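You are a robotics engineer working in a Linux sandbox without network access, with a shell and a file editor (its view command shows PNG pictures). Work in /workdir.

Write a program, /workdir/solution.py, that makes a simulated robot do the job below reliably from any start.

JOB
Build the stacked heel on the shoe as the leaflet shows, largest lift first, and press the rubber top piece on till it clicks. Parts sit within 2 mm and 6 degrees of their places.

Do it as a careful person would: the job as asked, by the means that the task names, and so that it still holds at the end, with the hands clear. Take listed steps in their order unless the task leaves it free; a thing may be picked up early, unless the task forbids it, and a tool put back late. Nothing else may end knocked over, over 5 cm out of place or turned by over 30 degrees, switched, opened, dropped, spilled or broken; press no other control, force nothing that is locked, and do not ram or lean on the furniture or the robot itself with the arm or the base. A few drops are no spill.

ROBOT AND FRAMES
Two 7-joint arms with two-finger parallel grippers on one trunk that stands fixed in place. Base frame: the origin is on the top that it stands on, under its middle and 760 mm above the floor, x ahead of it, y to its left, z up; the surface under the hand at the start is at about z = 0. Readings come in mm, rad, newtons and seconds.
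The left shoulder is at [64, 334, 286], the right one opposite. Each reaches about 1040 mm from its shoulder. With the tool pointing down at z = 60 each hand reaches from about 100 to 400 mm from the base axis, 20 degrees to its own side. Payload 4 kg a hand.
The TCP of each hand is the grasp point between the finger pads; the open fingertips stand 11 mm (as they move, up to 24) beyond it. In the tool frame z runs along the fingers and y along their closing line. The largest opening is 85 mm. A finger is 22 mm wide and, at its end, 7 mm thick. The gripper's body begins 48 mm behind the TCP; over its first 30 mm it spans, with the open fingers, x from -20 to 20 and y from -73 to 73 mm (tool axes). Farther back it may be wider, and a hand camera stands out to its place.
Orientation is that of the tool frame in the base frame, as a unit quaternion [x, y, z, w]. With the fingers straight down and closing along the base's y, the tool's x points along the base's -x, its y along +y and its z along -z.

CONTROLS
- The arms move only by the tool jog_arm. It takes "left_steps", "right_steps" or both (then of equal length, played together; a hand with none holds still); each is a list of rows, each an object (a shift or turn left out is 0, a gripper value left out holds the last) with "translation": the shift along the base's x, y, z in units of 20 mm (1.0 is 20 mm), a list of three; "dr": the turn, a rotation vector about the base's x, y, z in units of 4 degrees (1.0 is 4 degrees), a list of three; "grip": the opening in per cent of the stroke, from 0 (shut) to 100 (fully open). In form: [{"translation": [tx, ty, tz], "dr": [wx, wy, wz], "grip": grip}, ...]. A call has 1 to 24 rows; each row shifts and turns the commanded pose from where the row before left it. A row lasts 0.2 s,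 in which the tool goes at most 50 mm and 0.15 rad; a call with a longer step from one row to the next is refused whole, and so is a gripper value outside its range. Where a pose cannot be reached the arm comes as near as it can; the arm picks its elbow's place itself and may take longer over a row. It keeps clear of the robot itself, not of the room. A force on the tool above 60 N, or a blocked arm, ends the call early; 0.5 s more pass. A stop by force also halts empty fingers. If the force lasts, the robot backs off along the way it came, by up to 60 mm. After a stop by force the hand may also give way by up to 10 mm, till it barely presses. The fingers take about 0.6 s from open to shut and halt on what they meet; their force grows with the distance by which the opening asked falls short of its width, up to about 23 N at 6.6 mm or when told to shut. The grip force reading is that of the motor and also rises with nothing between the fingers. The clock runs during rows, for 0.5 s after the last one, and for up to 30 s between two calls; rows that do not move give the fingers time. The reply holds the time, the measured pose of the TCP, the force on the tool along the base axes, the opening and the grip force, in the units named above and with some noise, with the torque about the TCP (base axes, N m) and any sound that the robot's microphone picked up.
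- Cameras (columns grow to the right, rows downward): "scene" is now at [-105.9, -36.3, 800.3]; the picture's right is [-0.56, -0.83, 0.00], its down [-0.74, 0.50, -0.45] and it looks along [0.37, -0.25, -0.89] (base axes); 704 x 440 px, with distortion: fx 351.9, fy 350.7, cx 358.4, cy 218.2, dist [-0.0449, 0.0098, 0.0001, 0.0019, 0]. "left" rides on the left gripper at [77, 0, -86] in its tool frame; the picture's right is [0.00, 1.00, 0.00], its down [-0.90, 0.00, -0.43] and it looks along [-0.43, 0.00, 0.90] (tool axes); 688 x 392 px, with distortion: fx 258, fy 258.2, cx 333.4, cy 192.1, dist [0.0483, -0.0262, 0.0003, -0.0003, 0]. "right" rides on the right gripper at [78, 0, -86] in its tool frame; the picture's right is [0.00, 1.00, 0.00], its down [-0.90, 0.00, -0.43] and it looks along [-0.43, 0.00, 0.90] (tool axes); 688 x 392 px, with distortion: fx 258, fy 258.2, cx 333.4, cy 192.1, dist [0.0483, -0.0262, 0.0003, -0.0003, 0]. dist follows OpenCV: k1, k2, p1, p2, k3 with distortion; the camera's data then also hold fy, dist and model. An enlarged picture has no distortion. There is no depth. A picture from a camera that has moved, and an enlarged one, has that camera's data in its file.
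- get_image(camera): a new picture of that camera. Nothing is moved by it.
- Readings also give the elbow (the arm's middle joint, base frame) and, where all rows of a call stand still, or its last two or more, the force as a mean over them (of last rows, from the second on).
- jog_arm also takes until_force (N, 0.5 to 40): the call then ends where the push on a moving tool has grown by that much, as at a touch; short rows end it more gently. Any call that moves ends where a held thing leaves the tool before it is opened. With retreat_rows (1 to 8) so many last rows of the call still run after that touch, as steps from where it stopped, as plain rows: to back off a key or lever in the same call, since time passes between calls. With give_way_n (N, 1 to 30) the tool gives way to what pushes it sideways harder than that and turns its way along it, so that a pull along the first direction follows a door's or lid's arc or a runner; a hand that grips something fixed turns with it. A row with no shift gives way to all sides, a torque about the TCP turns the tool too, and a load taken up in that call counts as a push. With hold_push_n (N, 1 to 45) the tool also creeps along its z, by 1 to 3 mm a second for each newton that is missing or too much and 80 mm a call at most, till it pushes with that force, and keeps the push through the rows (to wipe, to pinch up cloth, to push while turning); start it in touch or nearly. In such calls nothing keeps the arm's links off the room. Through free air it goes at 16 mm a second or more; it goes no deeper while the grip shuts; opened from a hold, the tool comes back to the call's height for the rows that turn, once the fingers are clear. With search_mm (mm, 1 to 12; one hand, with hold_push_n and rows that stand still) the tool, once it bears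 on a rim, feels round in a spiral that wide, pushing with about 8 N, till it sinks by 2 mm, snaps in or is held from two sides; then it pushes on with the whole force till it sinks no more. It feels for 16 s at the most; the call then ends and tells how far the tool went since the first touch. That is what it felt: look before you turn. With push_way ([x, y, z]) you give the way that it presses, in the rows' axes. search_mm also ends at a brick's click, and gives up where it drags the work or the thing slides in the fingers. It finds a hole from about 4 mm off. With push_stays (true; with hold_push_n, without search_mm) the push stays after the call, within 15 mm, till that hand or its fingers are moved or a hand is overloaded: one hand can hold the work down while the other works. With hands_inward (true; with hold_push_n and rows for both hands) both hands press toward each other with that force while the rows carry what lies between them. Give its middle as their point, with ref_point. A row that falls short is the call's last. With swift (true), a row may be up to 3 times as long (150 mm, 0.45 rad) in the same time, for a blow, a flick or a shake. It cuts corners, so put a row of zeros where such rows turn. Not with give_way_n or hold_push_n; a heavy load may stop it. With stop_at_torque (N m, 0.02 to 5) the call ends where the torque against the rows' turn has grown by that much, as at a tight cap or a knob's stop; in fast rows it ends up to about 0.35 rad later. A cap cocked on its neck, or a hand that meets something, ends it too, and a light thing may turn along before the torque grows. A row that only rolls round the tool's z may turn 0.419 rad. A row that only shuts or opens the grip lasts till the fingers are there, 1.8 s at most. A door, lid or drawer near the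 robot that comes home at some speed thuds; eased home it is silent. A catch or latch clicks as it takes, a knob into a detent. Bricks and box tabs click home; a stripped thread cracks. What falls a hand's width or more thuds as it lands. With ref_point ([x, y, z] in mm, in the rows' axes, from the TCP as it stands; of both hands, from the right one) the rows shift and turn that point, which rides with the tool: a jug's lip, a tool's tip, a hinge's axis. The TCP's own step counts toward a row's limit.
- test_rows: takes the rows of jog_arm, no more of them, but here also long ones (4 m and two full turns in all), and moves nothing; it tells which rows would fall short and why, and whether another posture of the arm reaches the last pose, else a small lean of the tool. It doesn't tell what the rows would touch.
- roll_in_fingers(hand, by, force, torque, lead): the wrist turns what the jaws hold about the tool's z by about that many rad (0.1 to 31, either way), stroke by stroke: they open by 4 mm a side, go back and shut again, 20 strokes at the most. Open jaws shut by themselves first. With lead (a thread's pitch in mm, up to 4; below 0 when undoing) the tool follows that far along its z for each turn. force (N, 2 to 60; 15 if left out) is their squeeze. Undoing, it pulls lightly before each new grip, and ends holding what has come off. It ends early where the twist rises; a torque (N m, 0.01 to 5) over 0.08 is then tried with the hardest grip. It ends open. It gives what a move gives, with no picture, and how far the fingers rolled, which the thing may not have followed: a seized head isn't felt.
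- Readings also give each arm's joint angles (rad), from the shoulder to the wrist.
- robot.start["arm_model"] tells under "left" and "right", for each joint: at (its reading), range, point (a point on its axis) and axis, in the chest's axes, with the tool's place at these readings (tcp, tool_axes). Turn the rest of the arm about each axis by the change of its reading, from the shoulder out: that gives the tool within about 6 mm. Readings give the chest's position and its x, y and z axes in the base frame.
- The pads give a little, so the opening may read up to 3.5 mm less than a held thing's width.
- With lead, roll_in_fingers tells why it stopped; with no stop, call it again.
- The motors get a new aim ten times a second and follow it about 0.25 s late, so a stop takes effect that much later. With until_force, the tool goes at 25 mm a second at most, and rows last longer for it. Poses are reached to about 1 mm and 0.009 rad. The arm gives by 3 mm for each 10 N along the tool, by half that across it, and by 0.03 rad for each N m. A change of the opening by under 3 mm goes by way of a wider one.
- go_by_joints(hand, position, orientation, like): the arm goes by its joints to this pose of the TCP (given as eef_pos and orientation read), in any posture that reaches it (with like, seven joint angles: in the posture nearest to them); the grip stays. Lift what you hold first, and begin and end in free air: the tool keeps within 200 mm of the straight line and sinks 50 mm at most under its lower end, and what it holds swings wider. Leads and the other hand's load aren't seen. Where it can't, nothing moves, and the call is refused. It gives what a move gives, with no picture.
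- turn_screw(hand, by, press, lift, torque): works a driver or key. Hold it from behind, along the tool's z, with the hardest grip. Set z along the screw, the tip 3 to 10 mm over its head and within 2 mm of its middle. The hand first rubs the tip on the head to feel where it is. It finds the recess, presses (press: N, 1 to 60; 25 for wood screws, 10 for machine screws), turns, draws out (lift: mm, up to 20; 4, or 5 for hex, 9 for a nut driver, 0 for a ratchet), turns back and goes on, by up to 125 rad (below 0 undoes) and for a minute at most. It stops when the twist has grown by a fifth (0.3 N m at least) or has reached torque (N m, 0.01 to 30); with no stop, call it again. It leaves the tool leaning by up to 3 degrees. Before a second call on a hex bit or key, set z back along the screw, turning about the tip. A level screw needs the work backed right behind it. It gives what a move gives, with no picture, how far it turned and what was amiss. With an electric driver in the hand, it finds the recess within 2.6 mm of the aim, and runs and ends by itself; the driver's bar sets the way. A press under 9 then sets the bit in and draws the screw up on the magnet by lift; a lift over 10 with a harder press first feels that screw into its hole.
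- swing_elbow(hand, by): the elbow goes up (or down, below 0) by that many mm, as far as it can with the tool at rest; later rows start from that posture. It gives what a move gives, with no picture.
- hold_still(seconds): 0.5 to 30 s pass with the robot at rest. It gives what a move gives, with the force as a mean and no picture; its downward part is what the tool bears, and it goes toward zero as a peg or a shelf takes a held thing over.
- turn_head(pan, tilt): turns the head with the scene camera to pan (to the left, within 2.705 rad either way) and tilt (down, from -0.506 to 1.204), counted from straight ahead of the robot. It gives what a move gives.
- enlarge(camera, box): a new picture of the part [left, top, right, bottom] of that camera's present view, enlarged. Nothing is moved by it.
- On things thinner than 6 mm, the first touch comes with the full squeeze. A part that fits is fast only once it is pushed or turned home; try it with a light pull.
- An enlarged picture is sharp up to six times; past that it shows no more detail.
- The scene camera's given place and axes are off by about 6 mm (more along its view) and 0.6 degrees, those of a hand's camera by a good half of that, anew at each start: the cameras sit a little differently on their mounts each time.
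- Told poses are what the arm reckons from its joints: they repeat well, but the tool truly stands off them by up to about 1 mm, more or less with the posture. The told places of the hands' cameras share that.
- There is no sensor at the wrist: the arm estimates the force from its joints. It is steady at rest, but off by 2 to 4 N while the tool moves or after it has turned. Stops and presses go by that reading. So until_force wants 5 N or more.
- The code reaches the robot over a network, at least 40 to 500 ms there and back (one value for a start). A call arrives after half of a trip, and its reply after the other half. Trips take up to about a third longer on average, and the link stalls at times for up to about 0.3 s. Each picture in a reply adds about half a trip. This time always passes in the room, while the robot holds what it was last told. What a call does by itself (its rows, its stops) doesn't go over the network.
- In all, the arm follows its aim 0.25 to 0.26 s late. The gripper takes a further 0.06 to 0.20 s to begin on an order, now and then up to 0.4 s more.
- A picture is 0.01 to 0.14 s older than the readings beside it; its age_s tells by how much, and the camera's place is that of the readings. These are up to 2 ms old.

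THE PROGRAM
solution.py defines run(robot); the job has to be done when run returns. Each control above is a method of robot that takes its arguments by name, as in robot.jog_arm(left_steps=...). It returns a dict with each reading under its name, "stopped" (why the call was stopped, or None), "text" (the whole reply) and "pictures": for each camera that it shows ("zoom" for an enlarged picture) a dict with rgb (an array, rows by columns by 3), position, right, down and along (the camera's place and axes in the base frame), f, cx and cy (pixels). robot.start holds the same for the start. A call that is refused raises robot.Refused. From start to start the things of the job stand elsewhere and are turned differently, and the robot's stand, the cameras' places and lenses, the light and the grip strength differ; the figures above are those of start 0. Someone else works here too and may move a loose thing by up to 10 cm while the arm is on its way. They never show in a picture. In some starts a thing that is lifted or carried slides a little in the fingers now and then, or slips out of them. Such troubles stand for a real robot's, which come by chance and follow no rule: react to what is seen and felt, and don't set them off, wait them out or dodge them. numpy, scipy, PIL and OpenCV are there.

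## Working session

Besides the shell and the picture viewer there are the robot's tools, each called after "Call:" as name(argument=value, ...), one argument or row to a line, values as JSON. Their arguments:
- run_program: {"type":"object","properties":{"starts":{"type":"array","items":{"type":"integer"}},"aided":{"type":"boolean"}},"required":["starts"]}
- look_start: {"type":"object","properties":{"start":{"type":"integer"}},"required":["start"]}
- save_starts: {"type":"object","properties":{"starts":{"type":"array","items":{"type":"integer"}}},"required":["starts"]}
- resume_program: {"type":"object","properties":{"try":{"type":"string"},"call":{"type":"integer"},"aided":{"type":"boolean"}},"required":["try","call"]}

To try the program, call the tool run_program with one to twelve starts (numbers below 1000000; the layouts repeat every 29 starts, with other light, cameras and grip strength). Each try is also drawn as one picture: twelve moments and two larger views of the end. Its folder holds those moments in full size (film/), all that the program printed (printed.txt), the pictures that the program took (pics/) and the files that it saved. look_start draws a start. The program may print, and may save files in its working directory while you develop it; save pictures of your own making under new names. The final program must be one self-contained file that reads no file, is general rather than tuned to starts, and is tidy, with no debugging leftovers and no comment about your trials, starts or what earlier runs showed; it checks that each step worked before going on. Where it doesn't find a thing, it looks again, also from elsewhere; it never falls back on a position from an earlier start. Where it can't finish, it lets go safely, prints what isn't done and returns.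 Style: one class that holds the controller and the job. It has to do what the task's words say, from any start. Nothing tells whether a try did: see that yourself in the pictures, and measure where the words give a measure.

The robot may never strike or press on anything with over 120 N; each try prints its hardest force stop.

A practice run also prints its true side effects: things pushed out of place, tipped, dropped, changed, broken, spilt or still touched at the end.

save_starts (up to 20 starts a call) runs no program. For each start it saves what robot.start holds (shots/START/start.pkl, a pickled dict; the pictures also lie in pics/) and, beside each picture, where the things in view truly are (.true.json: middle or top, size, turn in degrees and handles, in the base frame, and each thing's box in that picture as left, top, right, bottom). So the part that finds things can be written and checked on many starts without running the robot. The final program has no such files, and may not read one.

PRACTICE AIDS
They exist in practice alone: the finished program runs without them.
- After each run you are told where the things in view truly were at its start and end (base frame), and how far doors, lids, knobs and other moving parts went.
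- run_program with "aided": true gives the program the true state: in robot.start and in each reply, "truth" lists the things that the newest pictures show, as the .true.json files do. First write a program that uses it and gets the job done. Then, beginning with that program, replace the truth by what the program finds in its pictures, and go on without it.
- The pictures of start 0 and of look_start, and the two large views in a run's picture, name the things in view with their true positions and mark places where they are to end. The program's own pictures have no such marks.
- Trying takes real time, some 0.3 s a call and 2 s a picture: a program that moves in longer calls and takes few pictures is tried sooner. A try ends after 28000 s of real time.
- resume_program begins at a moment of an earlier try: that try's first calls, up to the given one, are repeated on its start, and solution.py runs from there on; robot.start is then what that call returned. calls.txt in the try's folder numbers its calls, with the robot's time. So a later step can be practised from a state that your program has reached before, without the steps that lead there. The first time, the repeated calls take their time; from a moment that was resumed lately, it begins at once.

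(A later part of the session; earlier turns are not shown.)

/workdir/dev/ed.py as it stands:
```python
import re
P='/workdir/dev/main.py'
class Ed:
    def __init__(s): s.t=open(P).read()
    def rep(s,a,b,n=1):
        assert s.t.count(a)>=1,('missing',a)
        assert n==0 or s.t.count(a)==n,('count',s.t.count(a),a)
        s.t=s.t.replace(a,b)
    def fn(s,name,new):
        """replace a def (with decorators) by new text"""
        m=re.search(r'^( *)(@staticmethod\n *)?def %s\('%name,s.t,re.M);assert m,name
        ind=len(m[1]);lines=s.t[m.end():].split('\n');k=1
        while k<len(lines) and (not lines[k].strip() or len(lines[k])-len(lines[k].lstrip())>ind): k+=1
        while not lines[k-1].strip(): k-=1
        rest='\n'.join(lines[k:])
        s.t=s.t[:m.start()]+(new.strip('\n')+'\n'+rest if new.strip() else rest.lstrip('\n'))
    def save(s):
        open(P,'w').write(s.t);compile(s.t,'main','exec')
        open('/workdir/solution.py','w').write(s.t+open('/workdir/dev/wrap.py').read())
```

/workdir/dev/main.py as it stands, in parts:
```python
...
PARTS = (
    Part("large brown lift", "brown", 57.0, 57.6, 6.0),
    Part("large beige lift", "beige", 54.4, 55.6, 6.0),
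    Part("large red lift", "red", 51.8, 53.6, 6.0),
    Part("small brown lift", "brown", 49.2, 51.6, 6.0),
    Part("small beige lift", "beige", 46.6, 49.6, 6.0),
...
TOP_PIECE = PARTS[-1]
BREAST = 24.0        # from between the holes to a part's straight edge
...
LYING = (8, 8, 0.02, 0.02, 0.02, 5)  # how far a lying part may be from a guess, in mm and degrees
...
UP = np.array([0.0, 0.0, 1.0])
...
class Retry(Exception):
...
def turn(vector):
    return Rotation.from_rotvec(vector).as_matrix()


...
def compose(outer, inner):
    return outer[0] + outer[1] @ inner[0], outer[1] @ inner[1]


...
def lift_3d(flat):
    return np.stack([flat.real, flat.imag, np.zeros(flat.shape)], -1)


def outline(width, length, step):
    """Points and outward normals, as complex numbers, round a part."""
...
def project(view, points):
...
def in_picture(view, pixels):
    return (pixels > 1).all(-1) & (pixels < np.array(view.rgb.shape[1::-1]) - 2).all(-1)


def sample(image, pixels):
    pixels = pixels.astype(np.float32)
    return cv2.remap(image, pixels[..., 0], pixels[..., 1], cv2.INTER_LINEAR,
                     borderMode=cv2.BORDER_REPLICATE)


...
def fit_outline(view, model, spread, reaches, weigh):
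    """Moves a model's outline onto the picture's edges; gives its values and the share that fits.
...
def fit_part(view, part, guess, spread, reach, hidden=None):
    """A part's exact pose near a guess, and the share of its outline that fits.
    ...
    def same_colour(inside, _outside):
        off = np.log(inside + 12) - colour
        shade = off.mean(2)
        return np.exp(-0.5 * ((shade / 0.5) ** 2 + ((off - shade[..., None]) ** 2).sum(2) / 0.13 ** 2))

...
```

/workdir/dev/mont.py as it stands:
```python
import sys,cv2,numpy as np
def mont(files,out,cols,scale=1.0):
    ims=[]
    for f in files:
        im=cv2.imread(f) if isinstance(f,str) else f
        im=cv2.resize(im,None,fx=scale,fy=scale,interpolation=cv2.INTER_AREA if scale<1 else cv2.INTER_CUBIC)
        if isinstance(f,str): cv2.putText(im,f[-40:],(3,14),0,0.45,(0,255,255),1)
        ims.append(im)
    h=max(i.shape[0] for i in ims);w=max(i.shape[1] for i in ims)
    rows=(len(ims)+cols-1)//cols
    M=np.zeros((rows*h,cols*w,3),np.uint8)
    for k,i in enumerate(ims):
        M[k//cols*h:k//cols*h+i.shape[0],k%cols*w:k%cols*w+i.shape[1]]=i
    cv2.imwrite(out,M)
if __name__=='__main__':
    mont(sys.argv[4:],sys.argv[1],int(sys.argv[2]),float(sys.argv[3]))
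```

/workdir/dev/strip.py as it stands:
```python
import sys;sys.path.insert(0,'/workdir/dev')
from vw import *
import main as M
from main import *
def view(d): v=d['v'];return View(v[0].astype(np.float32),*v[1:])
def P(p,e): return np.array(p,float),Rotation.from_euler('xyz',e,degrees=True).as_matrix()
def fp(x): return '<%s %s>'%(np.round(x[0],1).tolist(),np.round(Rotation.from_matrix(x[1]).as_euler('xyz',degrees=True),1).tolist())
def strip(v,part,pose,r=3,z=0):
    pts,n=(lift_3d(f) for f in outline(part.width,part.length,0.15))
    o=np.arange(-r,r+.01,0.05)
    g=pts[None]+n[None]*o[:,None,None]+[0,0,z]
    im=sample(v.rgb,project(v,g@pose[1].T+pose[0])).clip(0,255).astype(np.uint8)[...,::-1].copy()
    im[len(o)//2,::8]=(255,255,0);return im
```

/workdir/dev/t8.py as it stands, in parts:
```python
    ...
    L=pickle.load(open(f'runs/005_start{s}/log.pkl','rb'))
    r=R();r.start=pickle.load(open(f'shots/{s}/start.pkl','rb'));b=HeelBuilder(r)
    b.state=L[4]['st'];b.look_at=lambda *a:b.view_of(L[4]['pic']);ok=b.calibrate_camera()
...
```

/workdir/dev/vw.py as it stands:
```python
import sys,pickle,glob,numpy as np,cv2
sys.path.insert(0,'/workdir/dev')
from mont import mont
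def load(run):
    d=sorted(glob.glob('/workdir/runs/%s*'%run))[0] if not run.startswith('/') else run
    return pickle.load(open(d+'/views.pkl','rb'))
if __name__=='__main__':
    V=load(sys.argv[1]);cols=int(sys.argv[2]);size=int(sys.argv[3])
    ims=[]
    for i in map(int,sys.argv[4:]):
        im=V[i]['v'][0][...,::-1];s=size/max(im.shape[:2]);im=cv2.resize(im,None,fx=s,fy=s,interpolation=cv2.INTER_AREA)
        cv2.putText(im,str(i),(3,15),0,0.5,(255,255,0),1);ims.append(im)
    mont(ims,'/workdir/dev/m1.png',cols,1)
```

```bash
cd /workdir && grep -A6 -m1 "^approach" runs/010_start5/log.txt | cut -c1-220; dev/lg 010_start7 "#101 " 45 180 | grep -v -E "hold_still|plan_gr" | tail -32; python - <<'E'
import sys;sys.path.insert(0,'/workdir/dev')
from vw import *
A=load('010_start5');B=load('010_start7')
mont([d['v'][0][...,::-1].copy() for d in (A[4],A[11],B[33],B[42])],'dev/m1.png',2,1)
E
```

```text
approach(large brown lift) -> (0, 25)
  #29 enlarge  view15
fit_part(view15, large brown lift, <[208.2, -187.6, 26.0] [-0.0, -0.0, 10.9]>, (8, 8, 0.02, 0.02, 0.02, 5), 5) -> (<[208.4, -187.3, 26.0] [-0.0, -0.0, 10.7]>, 0.99)
look_again(large brown lift, 55) -> 0.61
  #30 jog_arm  t=57.9 p=[219.9, -185.3, 215.2] F=[2.1, 1.5, -0.6] w=73.1/0.2 q=[0.5, 0.2, -0.1, 2.0, -0.1, 1.3, 2.9]
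  #31 jog_arm  t=59.7 p=[220.8, -185.5, 63.8] F=[0.2, 0.3, -0.3] w=73.1/0.0 q=[0.4, 0.6, -0.2, 2.2, -0.1, 0.8, 2.8]
  #32 enlarge  view16
approach(large red lift) -> (0, 25)
fit_part(view41, large red lift, <[223.3, -140.4, 12.0] [-0.0, -0.0, -19.2]>, (8, 8, 0.02, 0.02, 0.02, 5), 5) -> (<[222.5, -140.6, 12.0] [0.0, -0.0, -21.4]>, 0.61)
fit_part(view41, large red lift, <[220.7, -140.3, 26.0] [0.0, 0.0, -18.0]>, (8, 8, 0.02, 0.02, 0.02, 5), 4) -> (<[219.1, -141.0, 26.0] [-0.0, 0.0, -19.5]>, 0.42)
fit_part(view41, large red lift, <[221.6, -140.5, 12.0] [0.0, 0.0, -18.0]>, (8, 8, 0.02, 0.02, 0.02, 5), 4) -> (<[222.5, -140.6, 12.0] [0.0, -0.0, -21.3]>, 0.61)
fit_part(view41, large red lift, <[221.9, -140.6, 6.0] [0.0, 0.0, -18.0]>, (8, 8, 0.02, 0.02, 0.02, 5), 4) -> (<[222.3, -140.4, 6.0] [0.0, -0.0, -19.5]>, 0.98)
fit_part(view41, small red lift, <[220.7, -140.3, 26.0] [0.0, 0.0, -18.0]>, (8, 8, 0.02, 0.02, 0.02, 5), 4) -> (<[220.4, -137.4, 26.0] [-0.0, -0.0, -19.5]>, 0.62)
look_again(large red lift, 55) -> 1.25
  #111 jog_arm  t=222.1 p=[230.9, -143.2, 214.7] F=[-0.2, -1.1, 0.4] w=68.5/0.1
  #112 jog_arm  t=223.6 p=[229.8, -143.5, 50.1] F=[0.1, -0.4, 0.4] w=68.5/0.2
fit_part(view42, large red lift, <[222.3, -140.4, 6.0] [0.0, -0.0, -19.5]>, (8, 8, 0.02, 0.02, 0.02, 5), 5) -> (<[222.1, -139.6, 6.0] [-0.0, -0.0, -19.7]>, 0.66)
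fit_part(view42, large red lift, <[221.7, -139.7, 12.0] [0.0, 0.0, -21.0]>, (8, 8, 0.02, 0.02, 0.02, 5), 4) -> (<[222.0, -140.4, 12.0] [-0.0, -0.0, -22.4]>, 0.60)
fit_part(view42, large red lift, <[222.5, -139.9, 6.0] [0.0, 0.0, -21.0]>, (8, 8, 0.02, 0.02, 0.02, 5), 4) -> (<[222.1, -139.6, 6.0] [-0.0, -0.0, -19.7]>, 0.66)
fit_part(view42, small red lift, <[219.7, -139.4, 26.0] [0.0, 0.0, -21.0]>, (8, 8, 0.02, 0.02, 0.02, 5), 4) -> (<[217.2, -138.8, 26.0] [-0.0, 0.0, -16.1]>, 0.49)
look_again(large red lift, 45) -> 1.18
  #114 jog_arm {'until_force': 8} t=226.1 p=[229.7, -142.7, 24.9] F=[0.4, 0.4, 0.8] w=68.5/0.0
  #115 jog_arm  t=227.6 p=[229.7, -142.7, 25.1] F=[0.5, 0.6, 1.2] w=52.0/19.5
  #116 jog_arm  t=228.7 p=[230.1, -142.4, 45.1] F=[0.8, -0.3, -0.7] w=52.0/20.0
      TRUE large red heel lift ([220.0, -139.0, 29.0], -109.0, 13)
pick(large red lift) -> ((0, 25), <[8.6, 0.0, 18.8] [180.0, -25.0, 180.0]>)
  #117 jog_arm  t=232.3 p=[291.4, -330.9, 162.6] F=[2.7, 0.7, -2.1] w=52.0/19.7
      TRUE large red heel lift ([281.0, -331.0, 146.0], -90.0, 13)
find_pins(view43, <[225.2, -330.2, 119.3] [0.0, 0.0, 0.0]>, 3) -> <[225.0, -330.0, 118.5] [0.0, 0.0, 0.0]>
  #119 jog_arm  t=233.6 p=[233.1, -330.1, 155.2] F=[1.0, -0.5, -2.1] w=52.0/20.4
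      TRUE large red heel lift ([223.0, -330.0, 139.0], -90.0, 13)
fit_part(view44, large red lift, <[224.7, -330.4, 136.7] [0.1, -0.0, -0.0]>, [5.0, 1.0, 5.0, 0.3, 2.3, 1.3], 8, fn) -> (<[225.2, -330.4, 138.3] [0.1, 4.8, 0.3]>, 0.83)
measure_hold(large red lift, <[8.6, 0.0, 18.8] [180.0, -25.0, 180.0]>) -> <[6.7, 0.0, 17.8] [-180.0, -20.2, 179.6]>
  #121 jog_arm  t=234.7 p=[231.9, -330.1, 145.8] F=[0.8, -0.8, -2.1] w=52.0/19.9
      TRUE large red heel lift ([223.0, -330.0, 129.0], -90.0, 8)
fit_part(view45, large red lift, <[225.1, -330.1, 127.9] [0.2, 0.0, -0.1]>, [4.97, 1.0, 5.0, 0.31, 2.3, 1.3], 8, fn) -> (<[225.2, -330.1, 128.3] [0.2, 1.2, -0.0]>, 0.84)
measure_hold(large red lift, <[6.7, 0.0, 17.8] [-180.0, -20.2, 179.6]>) -> <[6.2, 0.0, 17.6] [-180.0, -19.0, 179.6]>
  #123 jog_arm  t=235.7 p=[231.7, -330.1, 144.6] F=[0.7, -1.1, -1.6] w=52.0/19.9
      TRUE large red heel lift ([223.0, -330.0, 128.0], -90.0, 7)
```

View /workdir/dev/m1.png

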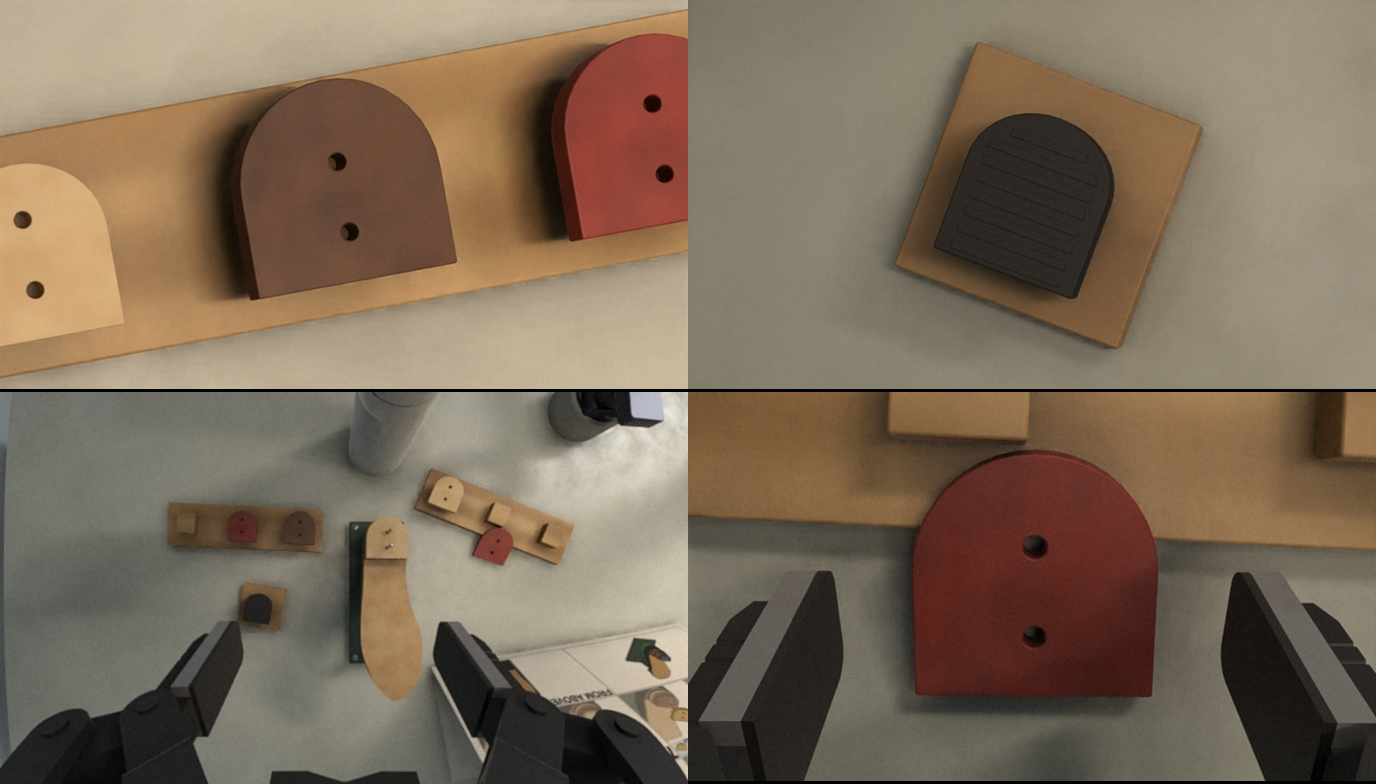

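```bash
cd /workdir && grep "view16" runs/010_start5/log.txt | cut -c1-220; python - <<'E'
import sys;sys.path.insert(0,'/workdir/dev')
from vw import *
A=load('010_start5');B=load('009_start0')
mont([d['v'][0][...,::-1].copy() for d in (A[16],B[13])],'dev/m1.png',2,1)
E
```

```text
  #32 enlarge  view16
fit_part(view16, large brown lift, <[208.4, -187.3, 26.0] [-0.0, -0.0, 10.7]>, (8, 8, 0.02, 0.02, 0.02, 5), 5) -> (<[209.4, -187.8, 26.0] [-0.0, -0.0, 10.0]>, 0.57)
find_shapes(view16, [208.45, -187.27, 26.0], (45, 45), [154.0, 142.0, 120.0], 0.50) -> ()
```

View /workdir/dev/m1.png

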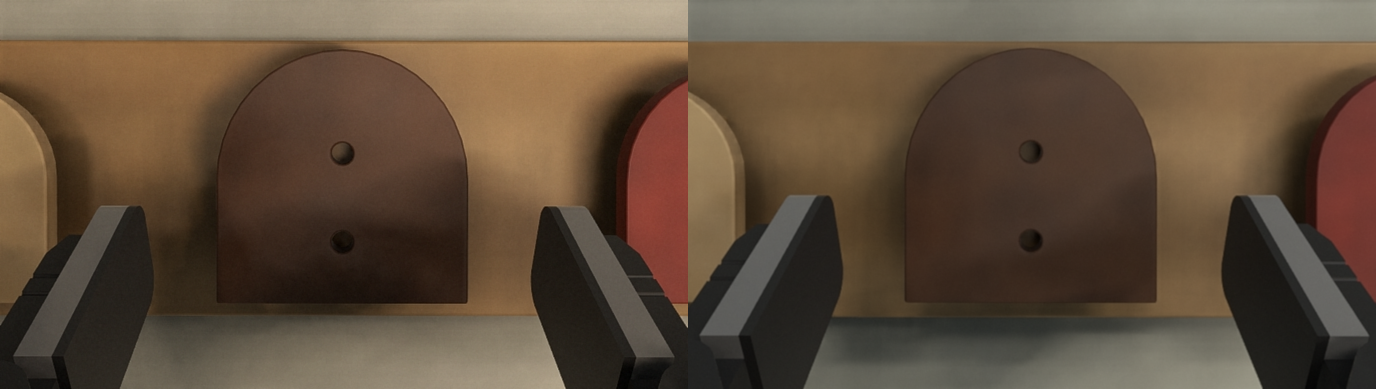

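```bash
cd /workdir && python - <<'E'
import sys;sys.path.insert(0,'dev')
from ed import Ed
e=Ed()
e.rep('''        merit = change ** 2 / (change ** 2 + 0.2 ** 2) * in_picture(view, pixels)[:, None]
        merit *= weigh(colours[:, :-2 * beside], colours[:, 2 * beside:])
''','''        crest = (change / (maximum_filter(change, (1, 31)) + 1e-6)) ** 2
        merit = crest * change ** 2 / (change ** 2 + 0.15 ** 2) * in_picture(view, pixels)[:, None]
        merit *= weigh(colours[:, :-2 * beside], colours[:, 2 * beside:])
''')
e.rep('''    colour = np.log(np.median(face, 0) + 12)
''','''    colour = np.median(face, 0) + 1
''')
e.rep('''    def same_colour(inside, _outside):
        off = np.log(inside + 12) - colour
        shade = off.mean(2)
        return np.exp(-0.5 * ((shade / 0.5) ** 2 + ((off - shade[..., None]) ** 2).sum(2) / 0.13 ** 2))

    values, share = fit_outline(view, model, spread, (reach, reach / 2, 1.0), same_colour)
''','''    values, share = fit_outline(view, model, spread, (reach, reach / 2, 1.0),
                                lambda inside, _: likeness(inside, colour, 0.09))
''')
e.rep('''def find_shapes(''','''def likeness(rgb, colour, tolerance):
    """Near 1 where a pixel may be that colour, in light or in shade."""
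    light = np.clip(rgb @ colour / (colour @ colour), 0.25, 1.7)[..., None]
    off = np.linalg.norm(rgb - light * colour, axis=-1) / (3 + tolerance * np.linalg.norm(rgb, axis=-1))
    return np.exp(-0.5 * off ** 2)


def find_shapes(''')
e.save()
E
cat > dev/bench.py <<'E'
import sys;sys.path.insert(0,'/workdir/dev')
from strip import *
import re,collections,os
def true_pose(d,part):
    for t in d['truth'] or []:
        if t['name'].replace(' heel','')==part.name:
            ax=turn(np.radians(t['yaw']+90)*UP)
            return (np.array(t['centre'])+ax@[part.length/2-BREAST,0,3.0],ax),t['tilt']
    return None,None
def cases(pat):
    for run in sorted(glob.glob('/workdir/runs/'+pat)):
        if not os.path.exists(run+'/views.pkl'): continue
        V=load(run)
        for i,d in enumerate(V):
            if i<3 or d['v'][3][0]<300: continue
            v=view(d);best=None
            for part in PARTS:
                p,tilt=true_pose(d,part)
                if p is None: continue
                px=project(v,p[0])
                if np.linalg.norm(px-np.array(v.rgb.shape[1::-1])/2)<70 and (best is None or p[0][2]>best[1][0][2]): best=part,p,tilt
            if best is None: continue
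            part,p,tilt=best
            kind='hand' if abs(d['width']-part.width)<4.5 or abs(d['width']-part.length)<2 else 'stack' if p[0][2]>70 else 'survey' if v.place[2]>400 else 'over' if v.place[2]>250 else 'close'
            if kind=='hand' and p[0][2]<125: continue
            yield run[14:],i,v,d,part,p,tilt,kind
if __name__=='__main__':
    R=collections.defaultdict(list);rng=np.random.default_rng(0)
    for run,i,v,d,part,p,tilt,kind in cases(sys.argv[1]):
        if tilt>4: continue
        if kind=='hand':
            cl=np.abs(p[1].T@d['tool'][1][:,1]);sp=np.r_[5-4*cl,0.3+2*cl+UP];g=compose(p,(rng.uniform(-1,1,3)*(4-3.5*cl),np.eye(3)));r=8
        else: sp=LYING;g=compose(p,(rng.uniform(-3,3,3)*[1,1,0],turn(rng.uniform(-.05,.05)*UP)));r=5
        q,sh=fit_part(v,part,g,sp,r)
        err=q[0]-p[0];R[kind].append((sh,*np.abs(err),run,i,part.name))
    for k,l in R.items():
        a=np.array([x[:4] for x in l]);print(k,len(l),'share',np.percentile(a[:,0],[0,5,50]).round(2),'err med',np.median(a[:,1:],0).round(1),'max',a[:,1:].max(0).round(1))
        for x in sorted(l)[:3]: print('    ',np.round(x[:4],2),x[4:])
E
time python dev/bench.py '0[01][089]*'
```

```text
survey 82 share [0.44 0.51 0.87] err med [1.  1.3 0. ] max [4.3 4.5 0. ]
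     [0.44 4.34 4.47 0.  ] ('009_start3', 9, 'rubber top piece')
     [0.46 1.38 2.69 0.  ] ('008_start0', 6, 'large brown lift')
     [0.48 1.61 3.59 0.  ] ('010_start7', 12, 'large red lift')
over 56 share [0.66 0.71 0.97] err med [0.6 0.6 0. ] max [2.1 1.7 0. ]
     [0.66 1.44 0.53 0.  ] ('009_start1', 39, 'small red lift')
     [0.67 0.36 1.42 0.  ] ('010_start2', 50, 'small red lift')
     [0.69 0.16 1.   0.  ] ('010_start0', 44, 'small red lift')
close 56 share [0.61 0.63 0.92] err med [0.3 0.3 0. ] max [1.2 1.  0. ]
     [0.61 0.04 0.92 0.  ] ('010_start5', 24, 'large brown lift')
     [0.62 0.02 0.85 0.  ] ('010_start5', 20, 'large brown lift')
     [0.63 0.18 0.92 0.  ] ('010_start5', 28, 'large brown lift')
hand 123 share [0.6  0.69 0.82] err med [0.4 0.3 1.2] max [2.3 1.2 5. ]
     [0.6  0.37 0.52 0.76] ('010_start0', 35, 'small brown lift')
     [0.62 0.15 0.31 3.76] ('010_start2', 65, 'rubber top piece')
     [0.65 0.6  0.01 1.04] ('010_start7', 54, 'small brown lift')
stack 51 share [0.69 0.72 0.88] err med [0.4 0.3 0. ] max [1.5 1.4 0. ]
     [0.69 0.15 0.1  0.  ] ('010_start4', 18, 'large brown lift')
     [0.7  0.46 0.13 0.  ] ('010_start6', 59, 'rubber top piece')
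     [0.71 0.38 0.82 0.  ] ('010_start0', 36, 'small brown lift')
real	0m14.343s
user	0m26.419s
sys	0m0.488s
```

```bash
cd /workdir && python - <<'E'
import sys;sys.path.insert(0,'/workdir/dev')
from bench import *
ims=[]
for run,i,k in [('010_start5',24,0),('009_start1',39,5),('010_start2',50,5),('008',6,0),('010_start7',12,2),('010_start4',18,0)]:
    d=load(run)[i];v=view(d);p,_=true_pose(d,PARTS[k]);q,sh=fit_part(v,PARTS[k],p,LYING,4);print(fp(q),sh)
    ims.append(strip(v,PARTS[k],q))
mont(ims,'dev/m1.png',1,1)
E
```

```text
<[208.8, -188.0, 26.0] [0.0, 0.0, 10.8]> 0.6051282051282051
<[112.3, -537.5, 26.0] [0.0, -0.0, 0.3]> 0.7160493827160493
<[110.2, -531.5, 26.0] [-0.0, 0.0, 20.4]> 0.6790123456790124
<[149.2, -115.7, 26.0] [-0.0, -0.0, -11.8]> 0.9846153846153847
<[207.0, -51.7, 26.0] [-0.0, -0.0, -21.9]> 0.5
<[224.7, -330.0, 84.0] [0.0, 0.0, -0.7]> 0.7025641025641025
```

View /workdir/dev/m1.png

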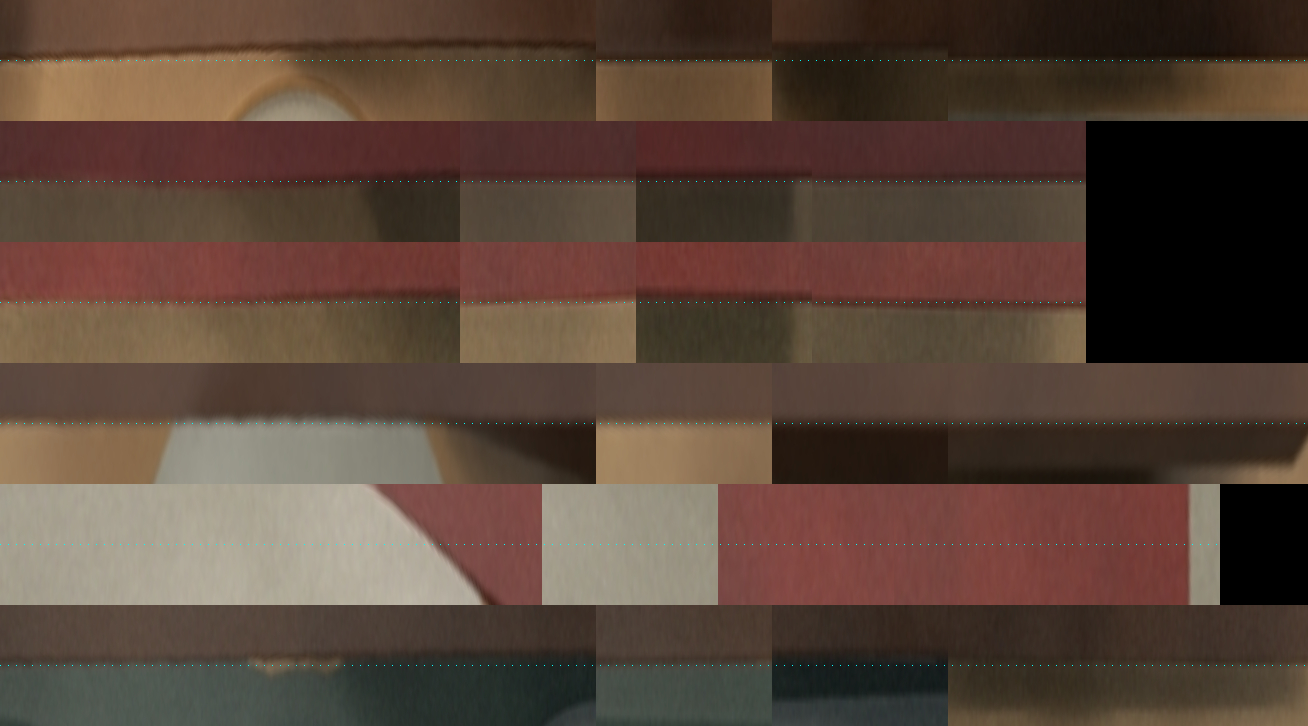

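```bash
cd /workdir && python - <<'E'
import sys;sys.path.insert(0,'/workdir/dev')
from bench import *
R=collections.defaultdict(list)
for run,i,v,d,part,p,tilt,kind in cases('0[01][089]*'):
    if kind not in('survey','over') or tilt>2: continue
    pts=lift_3d(outline(part.width,part.length,2)[0])
    c=np.median(sample(v.rgb,project(v,0.7*pts@p[1].T+p[0])[None])[0],0)/d['white']
    R[part.colour].append([c[1],c[0]/c[1],c[2]/c[1]])
    if part!=TOP_PIECE and kind=='over':
        q=np.array([[x,y,-18] for x in range(-20,20,4) for y in(-34,34)])
        c=np.median(sample(v.rgb,project(v,q@p[1].T+p[0])[None])[0],0)/d['white'];R['board'].append([c[1],c[0]/c[1],c[2]/c[1]])
for k,l in R.items(): print(k,len(l),np.percentile(l,[0,10,50,90,100],axis=0).T.round(2).tolist())
# scene camera at 32 starts
import json
R=collections.defaultdict(list)
for s in range(32):
    st=pickle.load(open(f'shots/{s}/start.pkl','rb'));pic=st['pictures']['left']
    T=json.load(open(glob.glob(f'shots/{s}/**/*left*.true.json',recursive=True)[0]))
    T=T if isinstance(T,list) else T['things']
    rgb=np.asarray(pic['rgb'],float);w=np.median(rgb[:196].reshape(-1,3),0)
    for t in T:
        for part in PARTS:
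            if t['name'].replace(' heel','')==part.name:
                l,u,r,b=t['box'];x,y=int((l+r)/2),int((u+b)/2)
                c=np.median(rgb[max(y-5,0):y+6,max(x-5,0):x+6].reshape(-1,3),0)/w;R[part.colour].append([c[1],c[0]/c[1],c[2]/c[1]])
for k,l in R.items(): print(k,len(l),np.percentile(l,[0,10,50,90,100],axis=0).T.round(2).tolist())
E
python dev/vw.py 010_start7 3 440 12 11 13
```

```text
beige 34 [[0.67, 0.8, 0.98, 1.16, 1.29], [1.15, 1.17, 1.19, 1.21, 1.22], [0.76, 0.76, 0.78, 0.8, 0.83]]
red 37 [[0.28, 0.32, 0.42, 0.53, 0.58], [1.74, 1.88, 2.0, 2.11, 2.2], [0.9, 0.93, 0.95, 0.97, 1.0]]
brown 47 [[0.34, 0.36, 0.45, 0.58, 0.68], [1.21, 1.27, 1.31, 1.34, 1.38], [0.84, 0.85, 0.89, 0.92, 0.99]]
black 20 [[0.19, 0.19, 0.25, 0.3, 0.35], [0.99, 1.01, 1.02, 1.05, 1.08], [0.96, 1.04, 1.06, 1.07, 1.08]]
board 50 [[0.49, 0.53, 0.66, 0.81, 1.01], [1.16, 1.19, 1.26, 1.29, 1.29], [0.73, 0.74, 0.77, 0.84, 0.86]]Traceback (most recent call last):
  File "<stdin>", line 24, in <module>
KeyError: 'box'
```

View /workdir/dev/m1.png

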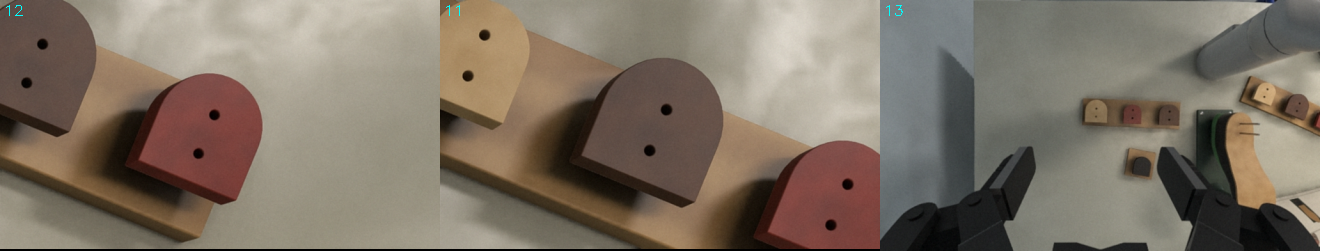

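```bash
cd /workdir && cat >> dev/strip.py <<'E'
def overlay(v,items,size=None):
    im=v.rgb.clip(0,255).astype(np.uint8)[...,::-1].copy()
    for (part,pose),col in zip(items,[(0,255,0),(255,255,0),(0,255,255)]*5):
        if pose is None: continue
        pts=lift_3d(outline(part.width,part.length,1.5)[0])
        for x,y in project(v,pts@pose[1].T+pose[0]): cv2.circle(im,(int(round(x)),int(round(y))),1,col,-1)
    if size: im=cv2.resize(im,None,fx=size/im.shape[1],fy=size/im.shape[1],interpolation=cv2.INTER_AREA)
    return im
E
python - <<'E'
import sys;sys.path.insert(0,'/workdir/dev')
from bench import *
V=load('010_start7');ims=[]
for i,k in((12,2),(11,0)):
    d=V[i];v=view(d);p,_=true_pose(d,PARTS[k]);q,sh=fit_part(v,PARTS[k],p,LYING,4);print(fp(p),fp(q),sh,v.focal,v.centre,v.dist)
    ims.append(overlay(v,[(PARTS[k],p),(PARTS[k],q)]))
mont(ims,'dev/m1.png',2,1)
E
grep view12 runs/010_start7/log.txt | cut -c1-200
```

```text
<[208.6, -56.0, 26.0] [0.0, 0.0, -22.0]> <[207.0, -51.7, 26.0] [-0.0, -0.0, -21.9]> 0.5 [1320.9 1320.9] [-1319.1   841.8] [0. 0. 0. 0. 0.]
<[174.5, -138.8, 26.0] [0.0, 0.0, -22.0]> <[173.2, -135.8, 26.0] [-0.0, -0.0, -21.9]> 0.5435897435897435 [1392.3 1392.3] [-1106.5   986.1] [0. 0. 0. 0. 0.]
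  #17 enlarge  view12
find_shapes(view12, [208.56, -59.17, 26.0], (55, 55), [123.0, 121.0, 110.0], 0.50) -> ((0.93, red, 51.00, <[209.8, -58.9, 26.0] [0.0, 0.0, -21.0]>))
fit_part(view12, large red lift, <[209.8, -58.9, 26.0] [0.0, 0.0, -21.0]>, (8, 8, 0.02, 0.02, 0.02, 5), 4) -> (<[210.2, -59.6, 26.0] [-0.0, 0.0, -21.8]>, 0.48)
fit_part(view12, large red lift, <[203.3, -41.6, 12.0] [0.0, 0.0, -21.0]>, (8, 8, 0.02, 0.02, 0.02, 5), 4) -> (<[203.0, -41.4, 12.0] [0.0, -0.0, -20.8]>, 0.45)
fit_part(view12, large red lift, <[200.5, -34.2, 6.0] [0.0, 0.0, -21.0]>, (8, 8, 0.02, 0.02, 0.02, 5), 4) -> (<[199.8, -33.4, 6.0] [0.0, -0.0, -13.3]>, 0.38)
```

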